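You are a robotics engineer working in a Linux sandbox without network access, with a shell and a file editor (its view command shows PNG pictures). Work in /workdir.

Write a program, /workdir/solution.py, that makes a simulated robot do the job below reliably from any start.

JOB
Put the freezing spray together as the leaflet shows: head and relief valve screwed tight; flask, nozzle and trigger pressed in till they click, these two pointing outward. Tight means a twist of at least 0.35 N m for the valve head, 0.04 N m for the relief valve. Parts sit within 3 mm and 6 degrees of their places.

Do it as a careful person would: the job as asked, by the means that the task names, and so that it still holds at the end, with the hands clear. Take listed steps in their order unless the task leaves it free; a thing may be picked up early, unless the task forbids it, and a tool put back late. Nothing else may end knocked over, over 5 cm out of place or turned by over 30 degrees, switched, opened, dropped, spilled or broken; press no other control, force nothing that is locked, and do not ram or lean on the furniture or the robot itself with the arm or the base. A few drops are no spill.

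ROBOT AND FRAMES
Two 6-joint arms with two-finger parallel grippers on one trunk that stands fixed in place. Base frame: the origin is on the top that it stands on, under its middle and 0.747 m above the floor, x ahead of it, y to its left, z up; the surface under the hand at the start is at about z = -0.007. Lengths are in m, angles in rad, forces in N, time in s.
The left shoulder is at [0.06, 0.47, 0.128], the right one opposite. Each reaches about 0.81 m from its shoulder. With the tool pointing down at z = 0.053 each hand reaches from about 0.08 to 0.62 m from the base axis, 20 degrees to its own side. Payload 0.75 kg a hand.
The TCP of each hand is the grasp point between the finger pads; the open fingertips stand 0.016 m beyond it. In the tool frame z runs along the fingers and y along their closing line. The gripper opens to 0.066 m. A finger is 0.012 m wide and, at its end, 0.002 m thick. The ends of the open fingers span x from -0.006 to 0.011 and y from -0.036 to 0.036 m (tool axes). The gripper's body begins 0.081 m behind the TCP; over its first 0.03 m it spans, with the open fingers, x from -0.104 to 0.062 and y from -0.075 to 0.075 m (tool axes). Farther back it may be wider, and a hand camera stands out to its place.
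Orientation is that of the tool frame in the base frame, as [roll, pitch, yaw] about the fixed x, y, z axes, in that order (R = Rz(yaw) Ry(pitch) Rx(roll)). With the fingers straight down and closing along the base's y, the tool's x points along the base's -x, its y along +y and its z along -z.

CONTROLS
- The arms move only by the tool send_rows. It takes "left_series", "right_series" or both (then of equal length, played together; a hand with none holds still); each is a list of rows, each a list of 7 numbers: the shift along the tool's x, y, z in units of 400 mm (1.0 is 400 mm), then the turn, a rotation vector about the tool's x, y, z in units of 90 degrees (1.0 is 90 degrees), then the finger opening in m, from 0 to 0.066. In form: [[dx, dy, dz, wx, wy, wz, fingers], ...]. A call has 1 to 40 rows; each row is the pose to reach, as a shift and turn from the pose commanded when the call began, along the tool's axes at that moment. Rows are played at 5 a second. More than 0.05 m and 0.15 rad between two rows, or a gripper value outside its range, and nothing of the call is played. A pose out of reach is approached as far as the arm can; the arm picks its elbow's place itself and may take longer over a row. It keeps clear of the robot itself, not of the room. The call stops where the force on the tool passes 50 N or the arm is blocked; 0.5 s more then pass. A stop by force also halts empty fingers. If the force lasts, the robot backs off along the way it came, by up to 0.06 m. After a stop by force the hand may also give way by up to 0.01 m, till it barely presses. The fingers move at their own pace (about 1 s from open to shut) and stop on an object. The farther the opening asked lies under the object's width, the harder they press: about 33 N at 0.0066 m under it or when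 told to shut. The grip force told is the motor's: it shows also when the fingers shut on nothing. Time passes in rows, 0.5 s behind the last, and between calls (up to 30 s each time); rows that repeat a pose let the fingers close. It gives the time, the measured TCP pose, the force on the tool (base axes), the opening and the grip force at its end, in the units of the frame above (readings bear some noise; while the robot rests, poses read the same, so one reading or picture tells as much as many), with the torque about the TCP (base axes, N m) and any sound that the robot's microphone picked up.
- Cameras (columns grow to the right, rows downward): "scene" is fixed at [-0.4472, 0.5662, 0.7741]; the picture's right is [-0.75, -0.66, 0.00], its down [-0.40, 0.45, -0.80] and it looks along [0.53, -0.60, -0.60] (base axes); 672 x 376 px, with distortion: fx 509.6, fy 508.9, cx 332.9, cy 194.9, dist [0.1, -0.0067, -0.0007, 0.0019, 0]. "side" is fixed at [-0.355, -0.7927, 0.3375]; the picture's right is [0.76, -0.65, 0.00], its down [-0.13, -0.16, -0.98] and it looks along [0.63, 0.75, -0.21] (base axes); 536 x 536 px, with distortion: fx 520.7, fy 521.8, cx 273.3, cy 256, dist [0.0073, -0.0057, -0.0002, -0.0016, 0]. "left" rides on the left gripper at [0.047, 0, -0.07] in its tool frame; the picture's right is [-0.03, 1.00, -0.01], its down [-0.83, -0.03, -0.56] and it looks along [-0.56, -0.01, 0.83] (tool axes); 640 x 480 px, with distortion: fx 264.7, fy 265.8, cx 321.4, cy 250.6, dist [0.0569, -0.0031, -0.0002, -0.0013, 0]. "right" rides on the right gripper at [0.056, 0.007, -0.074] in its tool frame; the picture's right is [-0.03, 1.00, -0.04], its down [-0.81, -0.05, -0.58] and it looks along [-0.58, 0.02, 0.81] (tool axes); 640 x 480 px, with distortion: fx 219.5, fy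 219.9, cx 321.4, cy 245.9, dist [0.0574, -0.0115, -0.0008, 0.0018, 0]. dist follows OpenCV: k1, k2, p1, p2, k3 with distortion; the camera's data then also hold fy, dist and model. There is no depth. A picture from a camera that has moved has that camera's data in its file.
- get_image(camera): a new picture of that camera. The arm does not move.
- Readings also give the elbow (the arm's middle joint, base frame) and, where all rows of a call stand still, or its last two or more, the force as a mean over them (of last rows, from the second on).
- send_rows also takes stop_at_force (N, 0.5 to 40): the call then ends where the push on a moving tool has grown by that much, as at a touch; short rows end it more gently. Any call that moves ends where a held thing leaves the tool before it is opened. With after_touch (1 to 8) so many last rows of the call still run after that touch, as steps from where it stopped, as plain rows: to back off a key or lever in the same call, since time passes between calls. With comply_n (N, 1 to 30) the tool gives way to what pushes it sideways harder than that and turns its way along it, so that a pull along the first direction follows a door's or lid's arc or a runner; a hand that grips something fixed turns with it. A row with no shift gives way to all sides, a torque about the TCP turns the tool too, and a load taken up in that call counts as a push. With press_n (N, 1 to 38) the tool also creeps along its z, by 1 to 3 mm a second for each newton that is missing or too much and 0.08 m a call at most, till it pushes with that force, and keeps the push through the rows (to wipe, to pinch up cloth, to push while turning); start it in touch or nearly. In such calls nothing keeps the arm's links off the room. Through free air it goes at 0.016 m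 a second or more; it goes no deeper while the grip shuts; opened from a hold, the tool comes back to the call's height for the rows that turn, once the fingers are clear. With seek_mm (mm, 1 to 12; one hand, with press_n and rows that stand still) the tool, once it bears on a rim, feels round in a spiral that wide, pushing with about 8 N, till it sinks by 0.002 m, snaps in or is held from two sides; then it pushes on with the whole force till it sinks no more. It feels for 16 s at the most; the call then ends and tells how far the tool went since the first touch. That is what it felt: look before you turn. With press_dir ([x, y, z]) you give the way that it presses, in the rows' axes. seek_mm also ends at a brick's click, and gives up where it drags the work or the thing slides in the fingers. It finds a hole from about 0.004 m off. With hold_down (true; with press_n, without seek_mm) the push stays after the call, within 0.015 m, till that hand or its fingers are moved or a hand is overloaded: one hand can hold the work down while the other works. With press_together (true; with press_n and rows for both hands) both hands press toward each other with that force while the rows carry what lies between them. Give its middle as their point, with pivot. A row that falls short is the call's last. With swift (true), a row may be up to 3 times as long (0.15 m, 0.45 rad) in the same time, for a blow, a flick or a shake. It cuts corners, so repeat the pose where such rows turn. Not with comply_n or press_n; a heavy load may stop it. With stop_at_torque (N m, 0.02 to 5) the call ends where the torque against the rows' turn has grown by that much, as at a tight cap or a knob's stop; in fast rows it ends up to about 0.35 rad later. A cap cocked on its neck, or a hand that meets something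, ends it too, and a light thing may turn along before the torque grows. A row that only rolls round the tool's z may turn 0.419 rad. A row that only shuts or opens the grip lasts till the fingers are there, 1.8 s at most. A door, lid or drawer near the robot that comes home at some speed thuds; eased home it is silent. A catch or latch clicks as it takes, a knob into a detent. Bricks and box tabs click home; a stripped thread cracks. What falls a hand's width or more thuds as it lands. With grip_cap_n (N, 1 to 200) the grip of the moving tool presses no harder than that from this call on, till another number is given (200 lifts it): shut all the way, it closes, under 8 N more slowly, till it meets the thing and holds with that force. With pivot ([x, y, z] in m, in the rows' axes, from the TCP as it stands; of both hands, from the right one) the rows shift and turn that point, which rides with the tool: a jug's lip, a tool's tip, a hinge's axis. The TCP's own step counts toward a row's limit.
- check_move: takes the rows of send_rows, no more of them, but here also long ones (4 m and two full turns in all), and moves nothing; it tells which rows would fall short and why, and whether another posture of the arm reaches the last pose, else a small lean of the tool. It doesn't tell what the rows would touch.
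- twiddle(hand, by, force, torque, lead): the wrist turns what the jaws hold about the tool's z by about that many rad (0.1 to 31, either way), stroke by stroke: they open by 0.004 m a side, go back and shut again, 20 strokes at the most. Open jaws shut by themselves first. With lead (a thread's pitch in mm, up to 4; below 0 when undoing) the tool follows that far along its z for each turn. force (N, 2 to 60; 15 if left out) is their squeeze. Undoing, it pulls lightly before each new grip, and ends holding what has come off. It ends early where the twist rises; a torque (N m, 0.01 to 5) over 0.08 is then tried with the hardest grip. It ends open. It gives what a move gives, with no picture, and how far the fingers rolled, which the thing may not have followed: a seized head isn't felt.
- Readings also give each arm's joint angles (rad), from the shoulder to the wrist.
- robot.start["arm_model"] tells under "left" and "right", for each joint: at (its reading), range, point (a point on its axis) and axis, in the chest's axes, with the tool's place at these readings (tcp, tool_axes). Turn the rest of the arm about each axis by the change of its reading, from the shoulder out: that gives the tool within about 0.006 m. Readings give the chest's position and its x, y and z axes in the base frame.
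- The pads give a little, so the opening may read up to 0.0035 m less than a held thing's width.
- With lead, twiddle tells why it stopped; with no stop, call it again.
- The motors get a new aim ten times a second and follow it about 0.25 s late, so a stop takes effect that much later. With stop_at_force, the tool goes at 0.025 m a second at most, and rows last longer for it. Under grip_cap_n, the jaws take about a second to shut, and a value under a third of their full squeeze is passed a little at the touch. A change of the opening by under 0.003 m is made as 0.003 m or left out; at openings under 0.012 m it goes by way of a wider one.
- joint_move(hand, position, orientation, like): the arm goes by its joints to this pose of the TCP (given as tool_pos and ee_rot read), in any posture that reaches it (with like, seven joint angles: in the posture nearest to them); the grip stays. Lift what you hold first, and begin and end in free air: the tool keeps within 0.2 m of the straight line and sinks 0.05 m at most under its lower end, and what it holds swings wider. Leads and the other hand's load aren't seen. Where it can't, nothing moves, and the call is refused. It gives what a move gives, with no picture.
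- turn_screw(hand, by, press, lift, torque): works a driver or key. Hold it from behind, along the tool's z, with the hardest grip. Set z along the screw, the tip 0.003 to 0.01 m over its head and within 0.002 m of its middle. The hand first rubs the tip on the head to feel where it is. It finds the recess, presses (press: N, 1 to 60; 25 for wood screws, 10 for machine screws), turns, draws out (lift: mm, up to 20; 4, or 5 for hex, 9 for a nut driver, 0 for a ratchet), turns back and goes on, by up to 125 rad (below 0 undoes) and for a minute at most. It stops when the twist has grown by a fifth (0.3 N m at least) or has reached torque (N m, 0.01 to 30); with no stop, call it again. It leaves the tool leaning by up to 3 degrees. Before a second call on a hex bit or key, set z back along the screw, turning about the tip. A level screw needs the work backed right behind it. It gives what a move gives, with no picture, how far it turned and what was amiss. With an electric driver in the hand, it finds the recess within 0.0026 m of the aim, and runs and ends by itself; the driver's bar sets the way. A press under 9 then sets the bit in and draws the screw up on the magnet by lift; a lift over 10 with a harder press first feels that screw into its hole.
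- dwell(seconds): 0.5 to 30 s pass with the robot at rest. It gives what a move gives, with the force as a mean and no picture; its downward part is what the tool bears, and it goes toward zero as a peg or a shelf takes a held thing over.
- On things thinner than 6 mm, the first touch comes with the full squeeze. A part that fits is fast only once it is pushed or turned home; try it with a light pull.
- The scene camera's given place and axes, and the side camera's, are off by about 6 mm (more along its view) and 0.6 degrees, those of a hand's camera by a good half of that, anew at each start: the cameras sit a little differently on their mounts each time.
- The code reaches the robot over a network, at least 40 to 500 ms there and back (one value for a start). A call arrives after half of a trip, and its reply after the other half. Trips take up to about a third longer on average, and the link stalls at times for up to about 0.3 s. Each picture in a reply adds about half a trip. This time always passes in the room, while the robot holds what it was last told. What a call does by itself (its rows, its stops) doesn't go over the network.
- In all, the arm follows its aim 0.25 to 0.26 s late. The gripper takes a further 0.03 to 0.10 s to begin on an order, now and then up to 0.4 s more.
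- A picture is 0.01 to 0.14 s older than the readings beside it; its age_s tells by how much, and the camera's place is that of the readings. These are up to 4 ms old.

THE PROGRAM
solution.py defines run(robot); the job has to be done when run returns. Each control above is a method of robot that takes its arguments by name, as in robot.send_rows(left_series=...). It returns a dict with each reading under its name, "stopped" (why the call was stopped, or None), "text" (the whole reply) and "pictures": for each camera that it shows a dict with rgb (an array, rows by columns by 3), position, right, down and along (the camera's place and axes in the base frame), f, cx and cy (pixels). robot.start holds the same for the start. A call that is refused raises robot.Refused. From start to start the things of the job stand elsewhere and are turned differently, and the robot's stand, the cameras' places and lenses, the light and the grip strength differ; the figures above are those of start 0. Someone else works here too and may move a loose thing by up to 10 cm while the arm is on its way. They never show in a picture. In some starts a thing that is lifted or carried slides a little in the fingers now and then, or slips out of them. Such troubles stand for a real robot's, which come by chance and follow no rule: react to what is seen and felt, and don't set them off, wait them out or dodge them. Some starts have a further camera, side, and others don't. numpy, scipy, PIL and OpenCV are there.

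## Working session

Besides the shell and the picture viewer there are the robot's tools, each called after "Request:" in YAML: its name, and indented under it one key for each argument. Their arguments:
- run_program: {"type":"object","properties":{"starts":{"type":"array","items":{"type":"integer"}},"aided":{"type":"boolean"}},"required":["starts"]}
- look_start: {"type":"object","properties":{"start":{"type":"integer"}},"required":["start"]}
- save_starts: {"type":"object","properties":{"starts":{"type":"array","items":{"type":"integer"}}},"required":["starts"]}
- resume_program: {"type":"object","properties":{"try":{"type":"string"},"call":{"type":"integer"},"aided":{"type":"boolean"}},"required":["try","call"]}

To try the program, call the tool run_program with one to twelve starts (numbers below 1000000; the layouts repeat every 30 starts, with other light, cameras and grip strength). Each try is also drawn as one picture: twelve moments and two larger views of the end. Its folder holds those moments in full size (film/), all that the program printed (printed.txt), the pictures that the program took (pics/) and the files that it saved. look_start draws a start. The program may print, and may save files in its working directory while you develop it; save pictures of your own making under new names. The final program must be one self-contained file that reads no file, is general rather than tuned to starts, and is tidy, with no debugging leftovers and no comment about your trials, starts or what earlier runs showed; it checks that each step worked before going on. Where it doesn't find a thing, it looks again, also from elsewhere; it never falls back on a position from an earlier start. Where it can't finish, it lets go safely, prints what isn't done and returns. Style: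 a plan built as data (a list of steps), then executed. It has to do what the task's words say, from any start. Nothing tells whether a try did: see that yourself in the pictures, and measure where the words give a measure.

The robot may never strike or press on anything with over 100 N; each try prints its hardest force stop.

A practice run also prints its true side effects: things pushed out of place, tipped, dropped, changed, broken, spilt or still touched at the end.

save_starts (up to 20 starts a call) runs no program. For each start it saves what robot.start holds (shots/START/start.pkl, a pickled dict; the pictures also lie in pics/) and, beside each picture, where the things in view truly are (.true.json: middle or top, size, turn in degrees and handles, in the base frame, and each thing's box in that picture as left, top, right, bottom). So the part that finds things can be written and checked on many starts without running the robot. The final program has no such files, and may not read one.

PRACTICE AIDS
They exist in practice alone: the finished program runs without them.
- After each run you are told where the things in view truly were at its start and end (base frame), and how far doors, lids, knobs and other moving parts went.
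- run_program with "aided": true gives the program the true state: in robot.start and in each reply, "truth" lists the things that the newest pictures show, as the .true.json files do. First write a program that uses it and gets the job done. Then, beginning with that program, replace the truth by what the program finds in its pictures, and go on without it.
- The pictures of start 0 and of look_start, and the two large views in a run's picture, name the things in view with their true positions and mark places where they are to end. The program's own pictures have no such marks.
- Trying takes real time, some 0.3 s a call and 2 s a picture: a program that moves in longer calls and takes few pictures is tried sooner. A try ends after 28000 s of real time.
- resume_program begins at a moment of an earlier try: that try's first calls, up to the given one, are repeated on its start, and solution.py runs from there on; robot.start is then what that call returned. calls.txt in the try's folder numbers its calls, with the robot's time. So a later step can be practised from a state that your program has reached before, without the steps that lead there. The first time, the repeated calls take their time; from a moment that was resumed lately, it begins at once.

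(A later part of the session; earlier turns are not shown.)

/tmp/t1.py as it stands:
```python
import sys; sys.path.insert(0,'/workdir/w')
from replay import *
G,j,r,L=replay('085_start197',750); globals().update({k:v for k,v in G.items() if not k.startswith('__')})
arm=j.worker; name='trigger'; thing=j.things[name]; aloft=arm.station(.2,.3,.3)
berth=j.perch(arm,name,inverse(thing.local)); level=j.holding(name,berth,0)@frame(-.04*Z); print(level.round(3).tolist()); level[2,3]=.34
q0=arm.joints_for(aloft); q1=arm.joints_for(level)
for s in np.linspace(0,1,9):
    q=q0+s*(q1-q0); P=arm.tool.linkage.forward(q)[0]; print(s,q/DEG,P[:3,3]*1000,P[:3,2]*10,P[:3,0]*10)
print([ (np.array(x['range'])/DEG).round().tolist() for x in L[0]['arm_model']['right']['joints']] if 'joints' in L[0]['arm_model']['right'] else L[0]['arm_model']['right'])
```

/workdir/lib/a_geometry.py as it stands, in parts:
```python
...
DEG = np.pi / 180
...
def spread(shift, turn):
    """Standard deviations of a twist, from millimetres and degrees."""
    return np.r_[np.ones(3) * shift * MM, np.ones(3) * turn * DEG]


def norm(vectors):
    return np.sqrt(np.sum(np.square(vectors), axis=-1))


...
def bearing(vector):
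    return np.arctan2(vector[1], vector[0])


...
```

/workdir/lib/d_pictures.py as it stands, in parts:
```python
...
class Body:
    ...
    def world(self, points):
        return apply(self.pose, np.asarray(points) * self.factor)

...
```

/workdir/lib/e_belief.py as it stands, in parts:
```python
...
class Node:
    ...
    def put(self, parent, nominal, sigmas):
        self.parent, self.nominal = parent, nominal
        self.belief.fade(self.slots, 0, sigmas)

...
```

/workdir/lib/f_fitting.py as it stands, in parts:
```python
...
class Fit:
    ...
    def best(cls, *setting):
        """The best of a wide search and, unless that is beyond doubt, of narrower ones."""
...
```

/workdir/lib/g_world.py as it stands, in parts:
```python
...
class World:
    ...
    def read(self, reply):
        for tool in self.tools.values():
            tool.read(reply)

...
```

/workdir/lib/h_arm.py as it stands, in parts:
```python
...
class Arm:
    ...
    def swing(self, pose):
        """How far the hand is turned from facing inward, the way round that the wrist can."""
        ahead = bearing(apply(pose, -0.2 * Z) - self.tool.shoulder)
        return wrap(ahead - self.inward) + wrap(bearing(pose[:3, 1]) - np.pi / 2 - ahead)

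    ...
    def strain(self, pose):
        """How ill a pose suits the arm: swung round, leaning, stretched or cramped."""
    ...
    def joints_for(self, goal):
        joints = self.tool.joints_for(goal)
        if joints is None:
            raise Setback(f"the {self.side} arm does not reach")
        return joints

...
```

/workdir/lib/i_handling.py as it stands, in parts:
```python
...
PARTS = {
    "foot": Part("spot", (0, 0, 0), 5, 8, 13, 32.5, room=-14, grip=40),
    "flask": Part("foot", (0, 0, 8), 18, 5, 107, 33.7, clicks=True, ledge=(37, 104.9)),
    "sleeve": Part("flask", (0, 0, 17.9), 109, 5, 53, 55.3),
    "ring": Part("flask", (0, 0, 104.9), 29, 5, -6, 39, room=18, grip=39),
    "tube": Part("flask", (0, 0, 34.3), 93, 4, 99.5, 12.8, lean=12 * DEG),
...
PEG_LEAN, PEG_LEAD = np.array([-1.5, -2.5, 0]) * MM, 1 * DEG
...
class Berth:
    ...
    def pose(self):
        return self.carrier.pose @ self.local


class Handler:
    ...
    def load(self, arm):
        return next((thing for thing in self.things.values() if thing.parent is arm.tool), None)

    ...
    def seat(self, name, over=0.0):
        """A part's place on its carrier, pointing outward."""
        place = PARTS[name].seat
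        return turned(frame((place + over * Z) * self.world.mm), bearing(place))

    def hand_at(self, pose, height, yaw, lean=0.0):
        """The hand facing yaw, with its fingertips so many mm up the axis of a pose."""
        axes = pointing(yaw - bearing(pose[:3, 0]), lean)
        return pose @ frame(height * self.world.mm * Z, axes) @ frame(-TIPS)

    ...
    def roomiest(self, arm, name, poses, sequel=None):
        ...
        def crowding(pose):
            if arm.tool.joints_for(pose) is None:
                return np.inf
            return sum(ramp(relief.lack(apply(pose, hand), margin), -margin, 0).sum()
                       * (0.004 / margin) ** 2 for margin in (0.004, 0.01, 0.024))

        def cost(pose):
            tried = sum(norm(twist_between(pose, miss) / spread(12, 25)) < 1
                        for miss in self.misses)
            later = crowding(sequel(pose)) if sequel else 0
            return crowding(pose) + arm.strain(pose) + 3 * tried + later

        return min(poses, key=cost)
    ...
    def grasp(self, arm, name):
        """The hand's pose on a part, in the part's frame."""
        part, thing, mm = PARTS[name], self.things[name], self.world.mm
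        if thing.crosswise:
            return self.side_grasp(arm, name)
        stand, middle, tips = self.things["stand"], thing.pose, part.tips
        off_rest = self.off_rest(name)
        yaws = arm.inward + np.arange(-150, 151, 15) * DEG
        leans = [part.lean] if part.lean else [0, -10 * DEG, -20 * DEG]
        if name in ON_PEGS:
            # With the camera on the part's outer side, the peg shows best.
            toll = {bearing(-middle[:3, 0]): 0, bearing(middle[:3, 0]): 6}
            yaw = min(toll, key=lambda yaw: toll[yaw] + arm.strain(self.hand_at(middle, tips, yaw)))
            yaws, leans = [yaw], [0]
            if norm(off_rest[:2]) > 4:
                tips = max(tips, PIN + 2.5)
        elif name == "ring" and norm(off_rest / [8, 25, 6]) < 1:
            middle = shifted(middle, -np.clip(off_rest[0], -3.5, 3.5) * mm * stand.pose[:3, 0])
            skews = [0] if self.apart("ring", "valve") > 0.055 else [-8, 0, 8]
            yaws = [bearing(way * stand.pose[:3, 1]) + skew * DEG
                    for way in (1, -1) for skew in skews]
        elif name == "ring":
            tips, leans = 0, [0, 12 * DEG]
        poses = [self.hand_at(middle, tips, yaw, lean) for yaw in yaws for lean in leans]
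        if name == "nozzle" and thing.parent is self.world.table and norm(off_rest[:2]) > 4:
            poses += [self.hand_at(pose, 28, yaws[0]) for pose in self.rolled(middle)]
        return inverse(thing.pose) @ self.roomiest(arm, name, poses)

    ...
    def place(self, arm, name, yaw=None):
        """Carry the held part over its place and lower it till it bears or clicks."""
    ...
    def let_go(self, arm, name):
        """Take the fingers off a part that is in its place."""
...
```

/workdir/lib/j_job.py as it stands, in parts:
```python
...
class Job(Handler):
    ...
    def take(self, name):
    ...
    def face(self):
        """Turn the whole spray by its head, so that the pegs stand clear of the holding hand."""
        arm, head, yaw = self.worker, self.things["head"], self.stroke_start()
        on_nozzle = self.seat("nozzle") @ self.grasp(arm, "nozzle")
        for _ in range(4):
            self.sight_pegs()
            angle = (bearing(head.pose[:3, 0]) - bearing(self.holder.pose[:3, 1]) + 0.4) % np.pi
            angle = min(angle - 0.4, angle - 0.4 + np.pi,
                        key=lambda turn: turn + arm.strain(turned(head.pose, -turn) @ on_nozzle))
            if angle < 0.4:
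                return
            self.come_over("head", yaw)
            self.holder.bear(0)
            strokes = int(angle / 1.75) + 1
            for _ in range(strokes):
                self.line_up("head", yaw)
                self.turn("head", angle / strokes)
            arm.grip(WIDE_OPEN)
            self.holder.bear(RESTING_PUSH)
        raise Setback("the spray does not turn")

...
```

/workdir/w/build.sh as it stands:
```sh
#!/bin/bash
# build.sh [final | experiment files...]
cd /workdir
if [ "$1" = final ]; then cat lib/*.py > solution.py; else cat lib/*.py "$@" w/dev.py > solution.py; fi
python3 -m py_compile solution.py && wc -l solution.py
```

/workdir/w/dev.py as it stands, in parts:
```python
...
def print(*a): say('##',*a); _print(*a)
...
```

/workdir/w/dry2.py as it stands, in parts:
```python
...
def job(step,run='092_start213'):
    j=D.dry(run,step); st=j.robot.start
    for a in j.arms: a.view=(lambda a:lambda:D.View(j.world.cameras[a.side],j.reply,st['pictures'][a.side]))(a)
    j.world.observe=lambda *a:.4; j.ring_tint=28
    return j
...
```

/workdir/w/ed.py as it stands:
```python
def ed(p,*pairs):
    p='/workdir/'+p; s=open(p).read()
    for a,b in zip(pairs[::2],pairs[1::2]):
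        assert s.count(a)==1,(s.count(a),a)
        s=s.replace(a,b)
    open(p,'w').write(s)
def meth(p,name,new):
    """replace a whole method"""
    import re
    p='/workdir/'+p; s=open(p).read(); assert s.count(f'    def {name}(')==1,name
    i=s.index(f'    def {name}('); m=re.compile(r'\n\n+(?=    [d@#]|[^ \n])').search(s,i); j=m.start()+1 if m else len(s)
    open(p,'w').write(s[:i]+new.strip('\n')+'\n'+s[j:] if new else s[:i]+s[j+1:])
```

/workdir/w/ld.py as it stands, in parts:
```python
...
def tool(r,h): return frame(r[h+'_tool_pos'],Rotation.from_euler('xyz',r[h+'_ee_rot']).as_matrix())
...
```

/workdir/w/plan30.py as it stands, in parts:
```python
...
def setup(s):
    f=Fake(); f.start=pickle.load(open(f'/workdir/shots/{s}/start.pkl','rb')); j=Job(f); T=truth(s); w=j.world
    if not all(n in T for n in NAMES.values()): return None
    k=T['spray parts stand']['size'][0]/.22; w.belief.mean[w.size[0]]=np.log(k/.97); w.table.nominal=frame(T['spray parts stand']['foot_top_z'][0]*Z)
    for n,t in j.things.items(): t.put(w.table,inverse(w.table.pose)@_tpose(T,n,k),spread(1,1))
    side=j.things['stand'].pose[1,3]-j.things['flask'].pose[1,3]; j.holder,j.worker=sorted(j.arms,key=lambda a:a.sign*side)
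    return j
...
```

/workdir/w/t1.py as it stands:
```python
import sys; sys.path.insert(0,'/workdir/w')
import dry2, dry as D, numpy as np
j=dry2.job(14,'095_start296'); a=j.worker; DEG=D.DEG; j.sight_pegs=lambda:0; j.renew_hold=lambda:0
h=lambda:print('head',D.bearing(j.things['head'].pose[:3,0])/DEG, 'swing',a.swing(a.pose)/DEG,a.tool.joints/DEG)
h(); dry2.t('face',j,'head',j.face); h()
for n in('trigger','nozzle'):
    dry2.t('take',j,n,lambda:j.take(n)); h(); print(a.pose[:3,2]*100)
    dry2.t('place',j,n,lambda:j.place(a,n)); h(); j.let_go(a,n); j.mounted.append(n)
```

View /workdir/w/a.png

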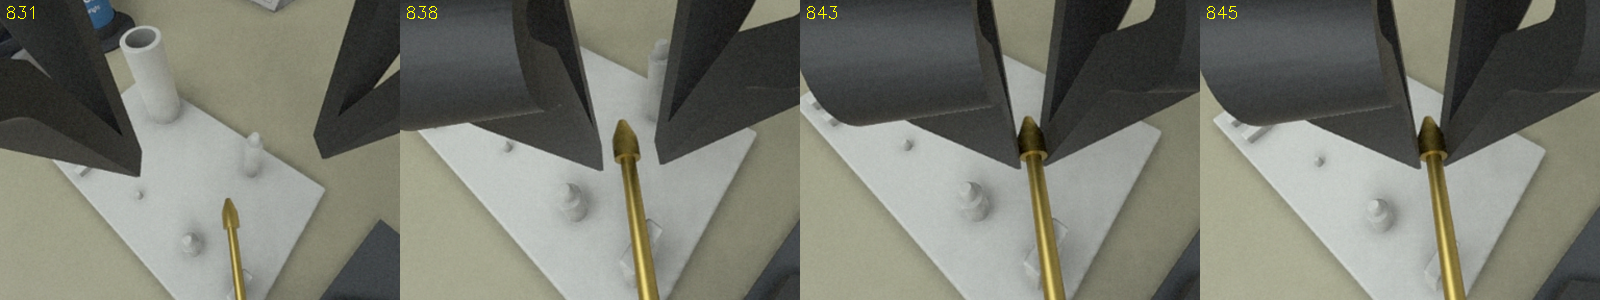

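```bash
cd /workdir && grep -n "nozzle" runs/093_start251/log.txt | head -30 | cut -c1-200; sed -n 60,273p lib/g_world.py
```

```text
22:search nozzle 8 True [  85.8 -299.3   23.6] -124 <nozzle [0.064, -0.321, 0.045] y55.0 t1 z[0.027, 0.063]>
196:== 5 secure nozzle call 151 real 450 k 0.955
197:true nozzle[ 412.1 -366.9   -8.5]y115t1
208:    fit 155r nozzle sup0.26 seen0.52 len221 m1.7 [ 3.5 -1.3  0.8 -0.4  0.2  0.5]
209:search nozzle 1 False [  85.7 -298.4   23.7] -124 <nozzle [0.064, -0.321, 0.045] y55.0 t1 z[0.027, 0.063]>
210:search nozzle 1 False [  85.7 -298.4   23.7] -124 <nozzle [0.064, -0.321, 0.045] y55.0 t1 z[0.027, 0.063]>
1058:    fit 670r nozzle sup0.34 seen0.54 len302 m1.5 [ 4.4  0.3  0.1  0.7 -0.5 -1.8]
1059:search nozzle 1 False [  85.7 -298.6   23.8] -124 <nozzle [0.064, -0.321, 0.045] y55.0 t1 z[0.027, 0.063]>
1060:search nozzle 1 False [  85.7 -298.6   23.8] -124 <nozzle [0.064, -0.321, 0.045] y55.0 t1 z[0.027, 0.063]>
1061:search nozzle 1 False [  85.7 -298.6   23.8] -124 <nozzle [0.064, -0.321, 0.045] y55.0 t1 z[0.027, 0.063]>
1091:    fit 689r nozzle sup0.63 seen0.85 len511 m0.8 [ 0.8 -0.8 -0.1  0.7 -0.4 -2. ]
1250:    fit 775r nozzle sup0.71 seen0.84 len341 m1.0 [-0.2  0.6  1.   0.6  0.   0.8]
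1331:== 17 mount nozzle call 828 real 3939 k 0.955
1336:    fit 831r nozzle sup0.71 seen0.91 len374 m1.4 [-1.  -1.3  0.1  0.3  0.3 -0.3]
1338:    fit 833r nozzle sup0.63 seen0.91 len476 m0.5 [-0.1  0.   0.2  0.2  0.2 -0.1]
1343:    fit 838r nozzle sup0.68 seen0.89 len567 m1.2 [-0.9 -0.8  0.2  0.2  0.1 -0.1]
1348:    fit 843r nozzle sup0.78 seen0.72 len516 m0.8 [ 0.2 -0.3  0.2  0.4  0.1 -0.9]
1349:    fit 843r nozzle sup0.78 seen0.72 len513 m1.1 [-0.1 -0.6  0.6  1.4 -0.4 -0.8]
1350:    fit 843r nozzle sup0.78 seen0.72 len513 m1.1 [-0.1 -0.6  0.6  1.4 -0.4 -0.8]
1352:    fit 845r nozzle sup0.76 seen0.74 len522 m0.7 [-0.2 -0.  -0.2 -0.3  0.5  0. ]
1353:in hand nozzle swing -35 [ 0.3 -0.  -0.9] [ 1.6 -0.7] op 2.3
1355:    fit 847r nozzle sup0.74 seen0.72 len514 m0.7 [-0.1 -0.1  0.3 -0.1  0.2  0.2]
1359:    fit 849r nozzle sup0.73 seen0.73 len517 m1.2 [ 0.4  0.1  0.4  0.2 -0.7 -0. ]
1365:    fit 851r nozzle sup0.78 seen0.72 len513 m1.0 [-0.2 -0.2  0.5 -0.3  0.4  0.2]
1388:    fit 864r nozzle sup0.12 seen0.83 len450 m1.6 [ 1.  -0.5 -2.8  0.5  0.4 -3.6]
1389:yaw -0.2 nozzle[  81.  -109.7 -150.5]y-93t90
1390:true nozzle[  81.  -109.7 -150.5]y-93t90
1391:## Setback (press the nozzle on, pointing outward): the nozzle is not where it was
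1397:search nozzle 1 False [16.1  0.  36.5] -0 <nozzle [0.26, -0.089, 0.004] y-71.0 t90 z[-0.004, 0.012]>
1398:search nozzle 1 False [16.1  0.  36.5] -0 <nozzle [0.26, -0.089, 0.004] y-71.0 t90 z[-0.004, 0.012]>
class World:
    """The places of the things and of the hands, kept up to date from the hands' pictures."""

    SIGHT = 0.42

    def __init__(self, start):
        self.belief = belief = Belief()
        self.size = belief.add([0.04])
        self.table = Node(belief, None, frame(-0.005 * Z))
        self.things = {name: Thing(belief, name) for name in SHAPES}
        self.tools = {side: Tool(belief, side, start) for side in ("left", "right")}
        self.cameras = {side: Camera(belief, tool, start["pictures"][side])
                        for side, tool in self.tools.items()}

    @property
    def scale(self):
        return 0.97 * np.exp(self.belief.mean[self.size[0]])

    @property
    def mm(self):
        """A millimetre of the shapes, in metres."""
        return self.scale * MM

    def read(self, reply):
        for tool in self.tools.values():
            tool.read(reply)

    def body(self, thing, pose=None):
        return Body(thing.shape, thing.pose if pose is None else pose, self.scale)

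    def bodies(self, *but):
        return [self.body(thing) for thing in self.things.values()
                if thing.parent and thing not in but]

    def screens(self, thing):
        return [TRUNK, *(tool.body() for tool in self.tools.values()), *self.bodies(thing)]

    def patch(self, view, camera, body, slack=0.0):
        """The pixels round a body; none if it is out of sight."""
        middle = apply(inverse(camera), body.world(body.shape.middle))
        reach = (view.picture.focal[0] * (body.shape.radius * body.scale * MM + slack) / middle[2]
                 if middle[2] > 0.01 and norm(middle) < self.SIGHT else 0)
        (left, top), (right, bottom) = (np.clip(view.picture.project(middle) + side, 0, 2000)
                                        .astype(int) for side in (-reach, reach))
        return view.picture.rgb[top:bottom, left:right]

    def fit(self, thing, view):
        """Fit the thing's outline near where it is believed to be; None if it is out of sight."""
        self.read(view.reply)
        camera, body = view.camera, self.body(thing)
        if not self.patch(view, camera.pose, body).size:
            return None
        ray = body.pose[:3, 3] - camera.pose[:3, 3]
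        slopes = thing.slopes() - carried(camera.slopes(), ray)
        slopes[:3, self.size[0]] -= ray
        prior = slopes @ self.belief.cov @ slopes.T + self.model_error(body, ray)
        fit = Fit.best(view.picture, camera.pose, body, self.screens(thing), prior)
        fit.slopes = slopes
        return fit

    @staticmethod
    def model_error(body, ray):
        """What a fit may be off by because the shape and its blurred edges are not quite true."""
        blur = np.hypot(0.1, 0.7 * norm(ray))
        error = np.diag(spread(blur, blur / body.shape.radius / DEG) ** 2)
        error[:3, :3] += np.outer(ray, ray) * (blur / body.shape.radius) ** 2
        return error

    def observe(self, thing, view, least=0.5):
        """Learn from a view that should show this share of a thing; tell how well it does."""
        fit = self.fit(thing, view)
        if not fit or fit.seen < least or fit.length < 30:
            return 0.0
        if fit.support > 0.5:
            self.belief.update(fit.slopes, fit.prior, fit.information, fit.pull)
        return fit.support - 0.5

    def choose_shape(self, thing, view, shapes):
        """Give a held thing the one of some shapes that a view bears out best."""
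        supports = []
        for shape in shapes:
            thing.held_shape = shape
            supports.append(self.fit(thing, view).support)
        thing.held_shape = shapes[np.argmax(supports)]

    def lead(self, thing, view, places, span):
        """The pose within span of any of the places that a view bears out best, and how well."""
        self.read(view.reply)
        camera, screens = view.camera.pose, self.screens(thing)
        twists, found = (2 * SCATTER[:256] - 1) * span, []
        for place in places:
            body = self.body(thing, place)
            patch = self.patch(view, camera, body, span[0])[::2, ::2]
            if not all(view.picture.likeness(colour, patch).sum() > 1
                       for colour in set(thing.shape.colours) - {"rough"}):
                continue
            outline = Outline(view.picture, camera, body, screens)
            if len(outline.index) > max(0.5 * outline.whole, 10):
                scores = edge_scores(view.picture, camera, outline, place[:3, 3], twists, 2)
                found.append((scores.max(), nudged(place, twists[scores.argmax()])))
        prior = np.diag(np.clip(span, spread([3, 3, 6], [2, 2, 0.1]), spread([3, 3, 6], 8)) ** 2)
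        fits = [Fit(view.picture, camera, self.body(thing, pose), screens, prior)
                for _, pose in sorted(found, key=lambda item: -item[0])[:6]]
        return max([(fit.support * ramp(fit.seen, 0, 0.7), fit.body.pose) for fit in fits],
                   key=lambda item: item[0], default=(0.0, None))

    def lookalikes(self, thing, pose):
        """A pose, and for the nozzle also the reversed one, in which its barrel looks the same."""
        return [pose] + [pose @ frame(61 * self.mm * X, rot(np.pi * Z))] * (thing.name == "nozzle")

    def search(self, thing, views, parent, places, span, sigmas):
        """Put the thing near the one of the places that all views together bear out best."""
        leads = [self.lead(thing, view, places, span) for view in views]
        before = self.belief.copy()
        best = 0.22, thing.parent, thing.nominal, before
        for i in np.argsort([-score for score, _ in leads])[:4]:
            if leads[i][0] < 0.5 or best[0] > 0.9:
                break
            order = sorted(range(len(views)), key=lambda j: abs(j - i))
            for place in self.lookalikes(thing, inverse(parent.pose) @ leads[i][1]):
                thing.put(parent, place, sigmas)
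                merit = sum(self.observe(thing, views[j]) for j in order)
                if merit > best[0]:
                    best = merit, parent, place, self.belief.copy()
                self.belief.restore(before)
        _, thing.parent, thing.nominal, belief = best
        self.belief.restore(belief)
        return belief is not before

    def locate(self, thing, views):
        """Search the views for a thing that stands on the table or on the stand."""
        name, stand, level = thing.name, self.things["stand"], self.table.pose[2, 3]
        turn = [0, 0, 0 if thing.round else 16]
        span, sigmas = spread([27, 27, 0], turn), spread([15, 15, 0.3], turn)
        if thing is stand:
            span = spread([22, 22, 0], [0, 0, 8])
            places = [pose @ frame(-np.multiply(RESTS[guide], [1, 1, 0]) * self.mm)
                      for guide in ("ring", "valve") if self.things[guide].parent is self.table
                      for pose in all_turns(frame([*self.things[guide].pose[:2, 3], level]), 24)]
            if stand.parent:
                places += [shifted(stand.pose, [x, y, 0])
                           for x, y in product(np.linspace(-0.08, 0.08, 5), repeat=2)]
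        elif name in ("tube", "nozzle", "trigger"):
            rest = stand.pose @ frame(np.multiply(RESTS[name], self.mm))
            places = all_turns(rest, 1 if thing.round else 12) if stand.parent else []
            sigmas = spread([8, 8, 1], [3, 3, turn[2]])
            if self.search(thing, views, self.table, places, span, sigmas):
                return True
            places = [shifted(place, [x, y, 0]) for place in places
                      for x, y in product((-0.045, 0, 0.045), repeat=2)]
        else:
            tiles = self.tiles(0)
            if name in RESTS:
                tiles, sigmas[2] = self.tiles(0.01), 0.006
            elif stand.parent:
                tiles = [tile for tile in tiles if not self.floor_under(tile)]
            places = [pose for tile in tiles for pose in all_turns(tile, 1 if thing.round else 12)]
        return self.search(thing, views, self.table, places, span, sigmas)

    def locate_fallen(self, thing, views):
        """Search the views for a thing that lies on its side."""
        sides = [frame(0 * Z, rot(way * np.pi / 2 * X)) for way in (1, -1)[:2 - thing.round]]
        sides += [frame(-0.008 * Z, rot(30 * DEG * Y))] * (thing.name == "nozzle")  # on hub and tip
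        places = [pose @ side for tile in self.tiles(0.011) for pose in all_turns(tile, 18)
                  for side in sides]
        return self.search(thing, views, self.table, places, spread([27, 27, 0], [4, 4, 11]),
                           spread([12, 12, 6], [8, 8, 12]))

    def tiles(self, height):
        return [frame([x, y, self.table.pose[2, 3] + height])
                for x, y in product(np.arange(-0.08, 0.45, 0.05), np.arange(-0.5, 0.51, 0.05))]

    def floor_under(self, pose, rim=np.zeros((1, 3))):
        """How high the stand's plate or bars lie under a rim of points at a pose, in mm."""
        stand = self.body(self.things["stand"])
        points = stand.local(apply(pose, rim * self.mm)) * [1, 1, 0]
        return max([top for top in (8, 15.9)
                    if stand.shape.blocks(points + (top - 1) * Z, points + (top + 1) * Z).any()],
                   default=0)

    def relief(self, tool, *but):
        """What stands in a hand's way."""
        robot = [TRUNK]
        for other in self.tools.values():
            robot.append(Body(SHOULDER_SHAPE, frame(other.shoulder)))
            if other is not tool:
                robot.append(other.body())
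        return Relief(robot + self.bodies(*but), self.table.pose[2, 3])


class Relief:
    """How high things stand over each spot of the table."""

    CELL, CELLS = 0.002, 700

    def __init__(self, bodies, floor):
        heights = np.full((self.CELLS, self.CELLS), floor, np.float32)
        solids = [body.world(solid.points) for body in bodies for solid in body.shape.solids]
        for points in sorted(solids, key=lambda points: points[:, 2].max()):
            cv2.fillConvexPoly(heights, cv2.convexHull(self.cells(points)), points[:, 2].max())
        self.widened = {0: heights}

    def cells(self, points):
        cells = points[:, :2] / self.CELL + self.CELLS / 2
        return np.clip(cells, 0, self.CELLS - 1).astype(np.int32)

    def lack(self, points, margin):
        """How far each point would have to rise to top everything within a margin of it."""
        if margin not in self.widened:
            size = 2 * round(margin / self.CELL) + 1
            disc = cv2.getStructuringElement(cv2.MORPH_ELLIPSE, (size, size))
            self.widened[margin] = cv2.dilate(self.widened[0], disc)
        column, row = self.cells(points).T
        return self.widened[margin][row, column] - points[:, 2]
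```

```bash
cd /workdir && export OMP_NUM_THREADS=1 OPENBLAS_NUM_THREADS=1; cat w/sv.py; grep -c lookalikes old/v09[345]/g_world.py; time python w/sv.py 093_start251 nozzle lib
cat > w/e1.py <<'E'
exec(open('/workdir/w/ed.py').read())
ed('lib/j_job.py','''        on_nozzle = self.seat("nozzle") @ self.grasp(arm, "nozzle")
''','''        facing = bearing(-self.grasp(arm, "nozzle")[:3, 0])
        on_nozzle = self.hand_at(self.seat("nozzle"), PARTS["nozzle"].tips, facing)
''')
E
python w/e1.py; python w/t1.py
```

```text
# replay the survey, showing the leads for one thing
import sys; sys.path.insert(0,'/workdir/w')
from replay import *
G,j,r,L=replay(sys.argv[1],0,'old/v094' if len(sys.argv)<4 else sys.argv[3]); np=G['np']; name=sys.argv[2]; W=G['World']; l0=W.lead; o0=W.observe
def lead(s,t,v,*a):
    x=l0(s,t,v,*a)
    if t.name==name: print('lead',v.n,v.camera.parent.side,round(x[0],2),None if x[1] is None else (x[1][:3,3]*1000).round())
    return x
def obs(s,t,v,*a):
    x=o0(s,t,v,*a)
    if t.name==name and x: print('   obs',v.n,round(x,2),(t.pose[:3,3]*1000).round())
    return x
W.lead=lead; W.observe=obs
try: j.survey()
except Exception as e: print(repr(e))
old/v093/g_world.py:0
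old/v094/g_world.py:2
old/v095/g_world.py:2
lead 6 left 0.0 None
lead 8 left 0.0 None
lead 10 left 0.0 None
lead 12 left 0.0 None
lead 15 right 0.53 [  78. -296.   24.]
lead 17 right 0.71 [  83. -299.   24.]
lead 19 right 0.0 None
lead 21 right 0.0 None
   obs 17 0.18 [  83. -296.   24.]
   obs 15 0.04 [  83. -296.   24.]
   obs 17 0.47 [  52. -343.   24.]
   obs 15 0.41 [  52. -343.   23.]
   obs 15 0.07 [  78. -297.   23.]
   obs 17 -0.02 [  78. -297.   23.]
   obs 15 0.4 [  54. -344.   23.]
   obs 17 0.45 [  54. -343.   23.]
head 55.03543161401926 swing -89.5230757107441 [82.2 22.1 71.5 -1.9 87.2 81.3]
face ok 19 None
head 7.863003573425081 swing -117.33555951324675 [ 82.5  21.5  77.6  -2.4  79.9 109.5]
take ok 51 <Arm object at 0x7f17fe9f1950>
head 7.863003573425081 swing -22.013222572145857 [ 56.1  11.5 100.4  -2.5  67.2 -12.3]
[   1.3    2.1 -100. ]
place ok 75 None
head 7.863003573425081 swing -81.44281444363752 [84.1 23.2 74.7 -3.  84.8 75.2]
take ok 96 <Arm object at 0x7f17fe9f1950>
head 7.863003573425081 swing -6.087743744854212 [ 78.2  -0.8 120.8 -25.6  59.3   5.6]
[ 34.   -1.6 -94. ]
place ok 127 None
head 7.863003573425081 swing -81.23288660933426 [80.5 22.5 70.4 -2.9 88.7 71.3]
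real	0m36.707s
user	0m36.480s
sys	0m0.180s
```

```bash
cd /workdir && export OMP_NUM_THREADS=1 OPENBLAS_NUM_THREADS=1
cat > w/e1.py <<'E'
exec(open('/workdir/w/ed.py').read())
ed('lib/i_handling.py','''            # With the camera on the part's outer side, the peg shows best.
            toll = {bearing(-middle[:3, 0]): 0, bearing(middle[:3, 0]): 6}
            yaw = min(toll, key=lambda yaw: toll[yaw] + arm.strain(self.hand_at(middle, tips, yaw)))
            yaws, leans = [yaw], [0]
''','''            # The camera keeps to the part's outer side, unless that winds the wrist up.
            yaws, leans = [bearing(-middle[:3, 0])], [0]
            joints = arm.tool.joints_for(self.hand_at(middle, tips, yaws[0]))
            if joints is None or abs(joints[5]) > 2.6:
                yaws = [bearing(middle[:3, 0])]
''')
E
python w/e1.py
cat > w/t3.py <<'E'
# dry pick and place of trigger and nozzle as they lie in each layout
import sys; sys.path.insert(0,'/workdir/w')
import dry2, dry as D, numpy as np, pickle
P=pickle.load(open('/workdir/w/pegs30.pkl','rb'))
for s in map(int,sys.argv[1:]):
  for trial in range(2):
    j=dry2.job(14,('095_start296','092_start213')[trial]); a=j.worker; DEG=D.DEG; j.sight_pegs=lambda:0; j.renew_hold=lambda:0
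    for n,p in P[s].items(): j.things[n].put(j.world.table,p,D.spread(1,1))
    h=lambda:f'{a.swing(a.pose)/DEG:.0f}/{a.tool.joints[5]/DEG:.0f}'; o=[]
    try:
        j.cur='head'; j.face()
        for n in('trigger','nozzle'):
            j.cur=n; j.take(n); o.append(h()); j.place(a,n); o.append(h()); j.let_go(a,n); j.mounted.append(n)
    except Exception as e: o.append('FAIL '+repr(e))
    print(s,*o)
E
cat > w/t2.py <<'E'
import sys; sys.argv=sys.argv[:1]
exec(open('/workdir/w/plan30.py').read().split("if __name__")[0])
P={}
for s in range(30):
    j=setup(s)
    if j: P[s]={n:j.things[n].local for n in('stand','nozzle','trigger')}
pickle.dump(P,open('/workdir/w/pegs30.pkl','wb'))
E
python w/t2.py; (python w/t3.py 11 26 23 13 10 22 19 &  python w/t3.py 3 17 21 24 16 12 6; wait)
```

```text
3 18/-53 -81/75 20/-45 99/-109
3 18/-56 103/-119 20/-48 -77/65
17 18/-64 -81/75 0/-38 99/-109
17 18/-67 103/-119 0/-41 -77/65
21 32/-63 -81/75 32/-58 99/-109
21 32/-66 103/-119 32/-61 -77/65
24 6/-51 -81/75 13/-46 99/-109
24 6/-54 103/-119 13/-49 -77/65
16 7/-38 -81/75 -15/-5 99/-109
16 7/-41 103/-119 -15/-7 -77/65
12 26/-53 -81/75 26/-45 99/-109
12 26/-56 103/-119 26/-47 -77/65
6 12/-45 -81/75 12/-38 99/-109
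6 12/-48 103/-119 12/-41 -77/65
11 10/-28 -81/75 145/-112 99/-108
11 10/-30 103/-119 145/-114 -77/65
26 -27/-9 -81/75 -6/5 -81/71
26 -27/-12 103/-119 -6/4 103/-115
23 -1/-30 -81/75 -100/72 99/-108
23 -1/-33 103/-119 -100/70 -77/64
13 -30/-2 -81/75 44/-51 99/-109
13 -30/-5 103/-119 44/-67 -77/65
10 -61/71 -81/75 -61/76 99/-108
10 -61/69 103/-118 -61/74 -77/64
22 -42/8 -81/75 -16/-1 99/-109
22 -42/5 103/-119 -16/-3 -77/65
19 23/-81 -81/75 15/-66 99/-109
19 23/-85 103/-118 15/-70 -77/65
```

```bash
cd /workdir && export OMP_NUM_THREADS=1 OPENBLAS_NUM_THREADS=1
cat > w/e1.py <<'E'
exec(open('/workdir/w/ed.py').read())
ed('lib/i_handling.py','''            return crowding(pose) + arm.strain(pose) + 3 * tried + later
''','''            about_turn = norm((pose - arm.pose)[:2, 3]) < 0.03 and pose[:3, 0] @ arm.pose[:3, 0] < 0
            return crowding(pose) + arm.strain(pose) + 3 * tried + 2 * about_turn + later
''')
E
python w/e1.py; python w/dry2.py; python w/dry.py | cut -c1-120; awk 'length>100' lib/*.py; cat w/x9.py; w/build.sh w/x9.py; rm -rf old/v095b; cp -r lib old/v096; ls STOP 2>/dev/null; df -h /workdir | tail -1
```

```text
ring ok 29 None
unhook ok 82 None
slack ok 24 None
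seat Setback 252 ['seat_ring:352', 'screw:281'] the head does not come tight
caught flask False
pop ok 273 None
flask Setback 29 ['<lambda>:16', 'mount:118'] the flask has not gone home
pick ok 19 <Arm object at 0x7fb502b342d0>
trig Setback 103 ['<lambda>:17', 'mount:118'] the trigger has not gone home
finish Setback 18 ['finish:406'] not seen in place: ring
True True
False True
False True
tube swing -164  [ 67.9   5.1 134.4 -48.7 -42.6  28.6] ok 99
tube swing 6  [ 67.9   5.1 134.4 -48.7 -42.6  28.6] ok 113
tube swing 38  [ 67.9   5.1 134.4 -48.7 -42.6  28.6] ok 114
trigger swing -12  [  75.6    2.4  140.1  -36.4  -41.9 -146.2] ok 105
trigger swing -54  [ 61.2   7.9 130.5 -57.9 -45.4  20.7] ok 101
trigger swing 24  [ 74.6  12.1 143.1 -27.7 -67.9  22.8] ok 107
nozzle swing -79  [ 69.8   3.7 142.6 -34.9 -61.6 -73.4] ok 84
nozzle swing -10  [ 58.6  10.3 132.2 -48.  -62.9 -65. ] ok 93
nozzle swing -50  [ 69.8   3.7 142.6 -34.9 -61.6 -73.4] ok 96
valve swing -99  [  67.6    0.9  133.5  -53.3  -39.6 -145.5] ok 106
valve swing 54  [ 67.8   0.3 132.9 -54.3 -38.6  35.9] ok 95
valve swing -56  [ 67.8   0.3 132.9 -54.3 -38.6  35.9] ok 107

CAP=5600
2533 solution.py
/dev/vda        252G  9.5G   72G  12% /
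```

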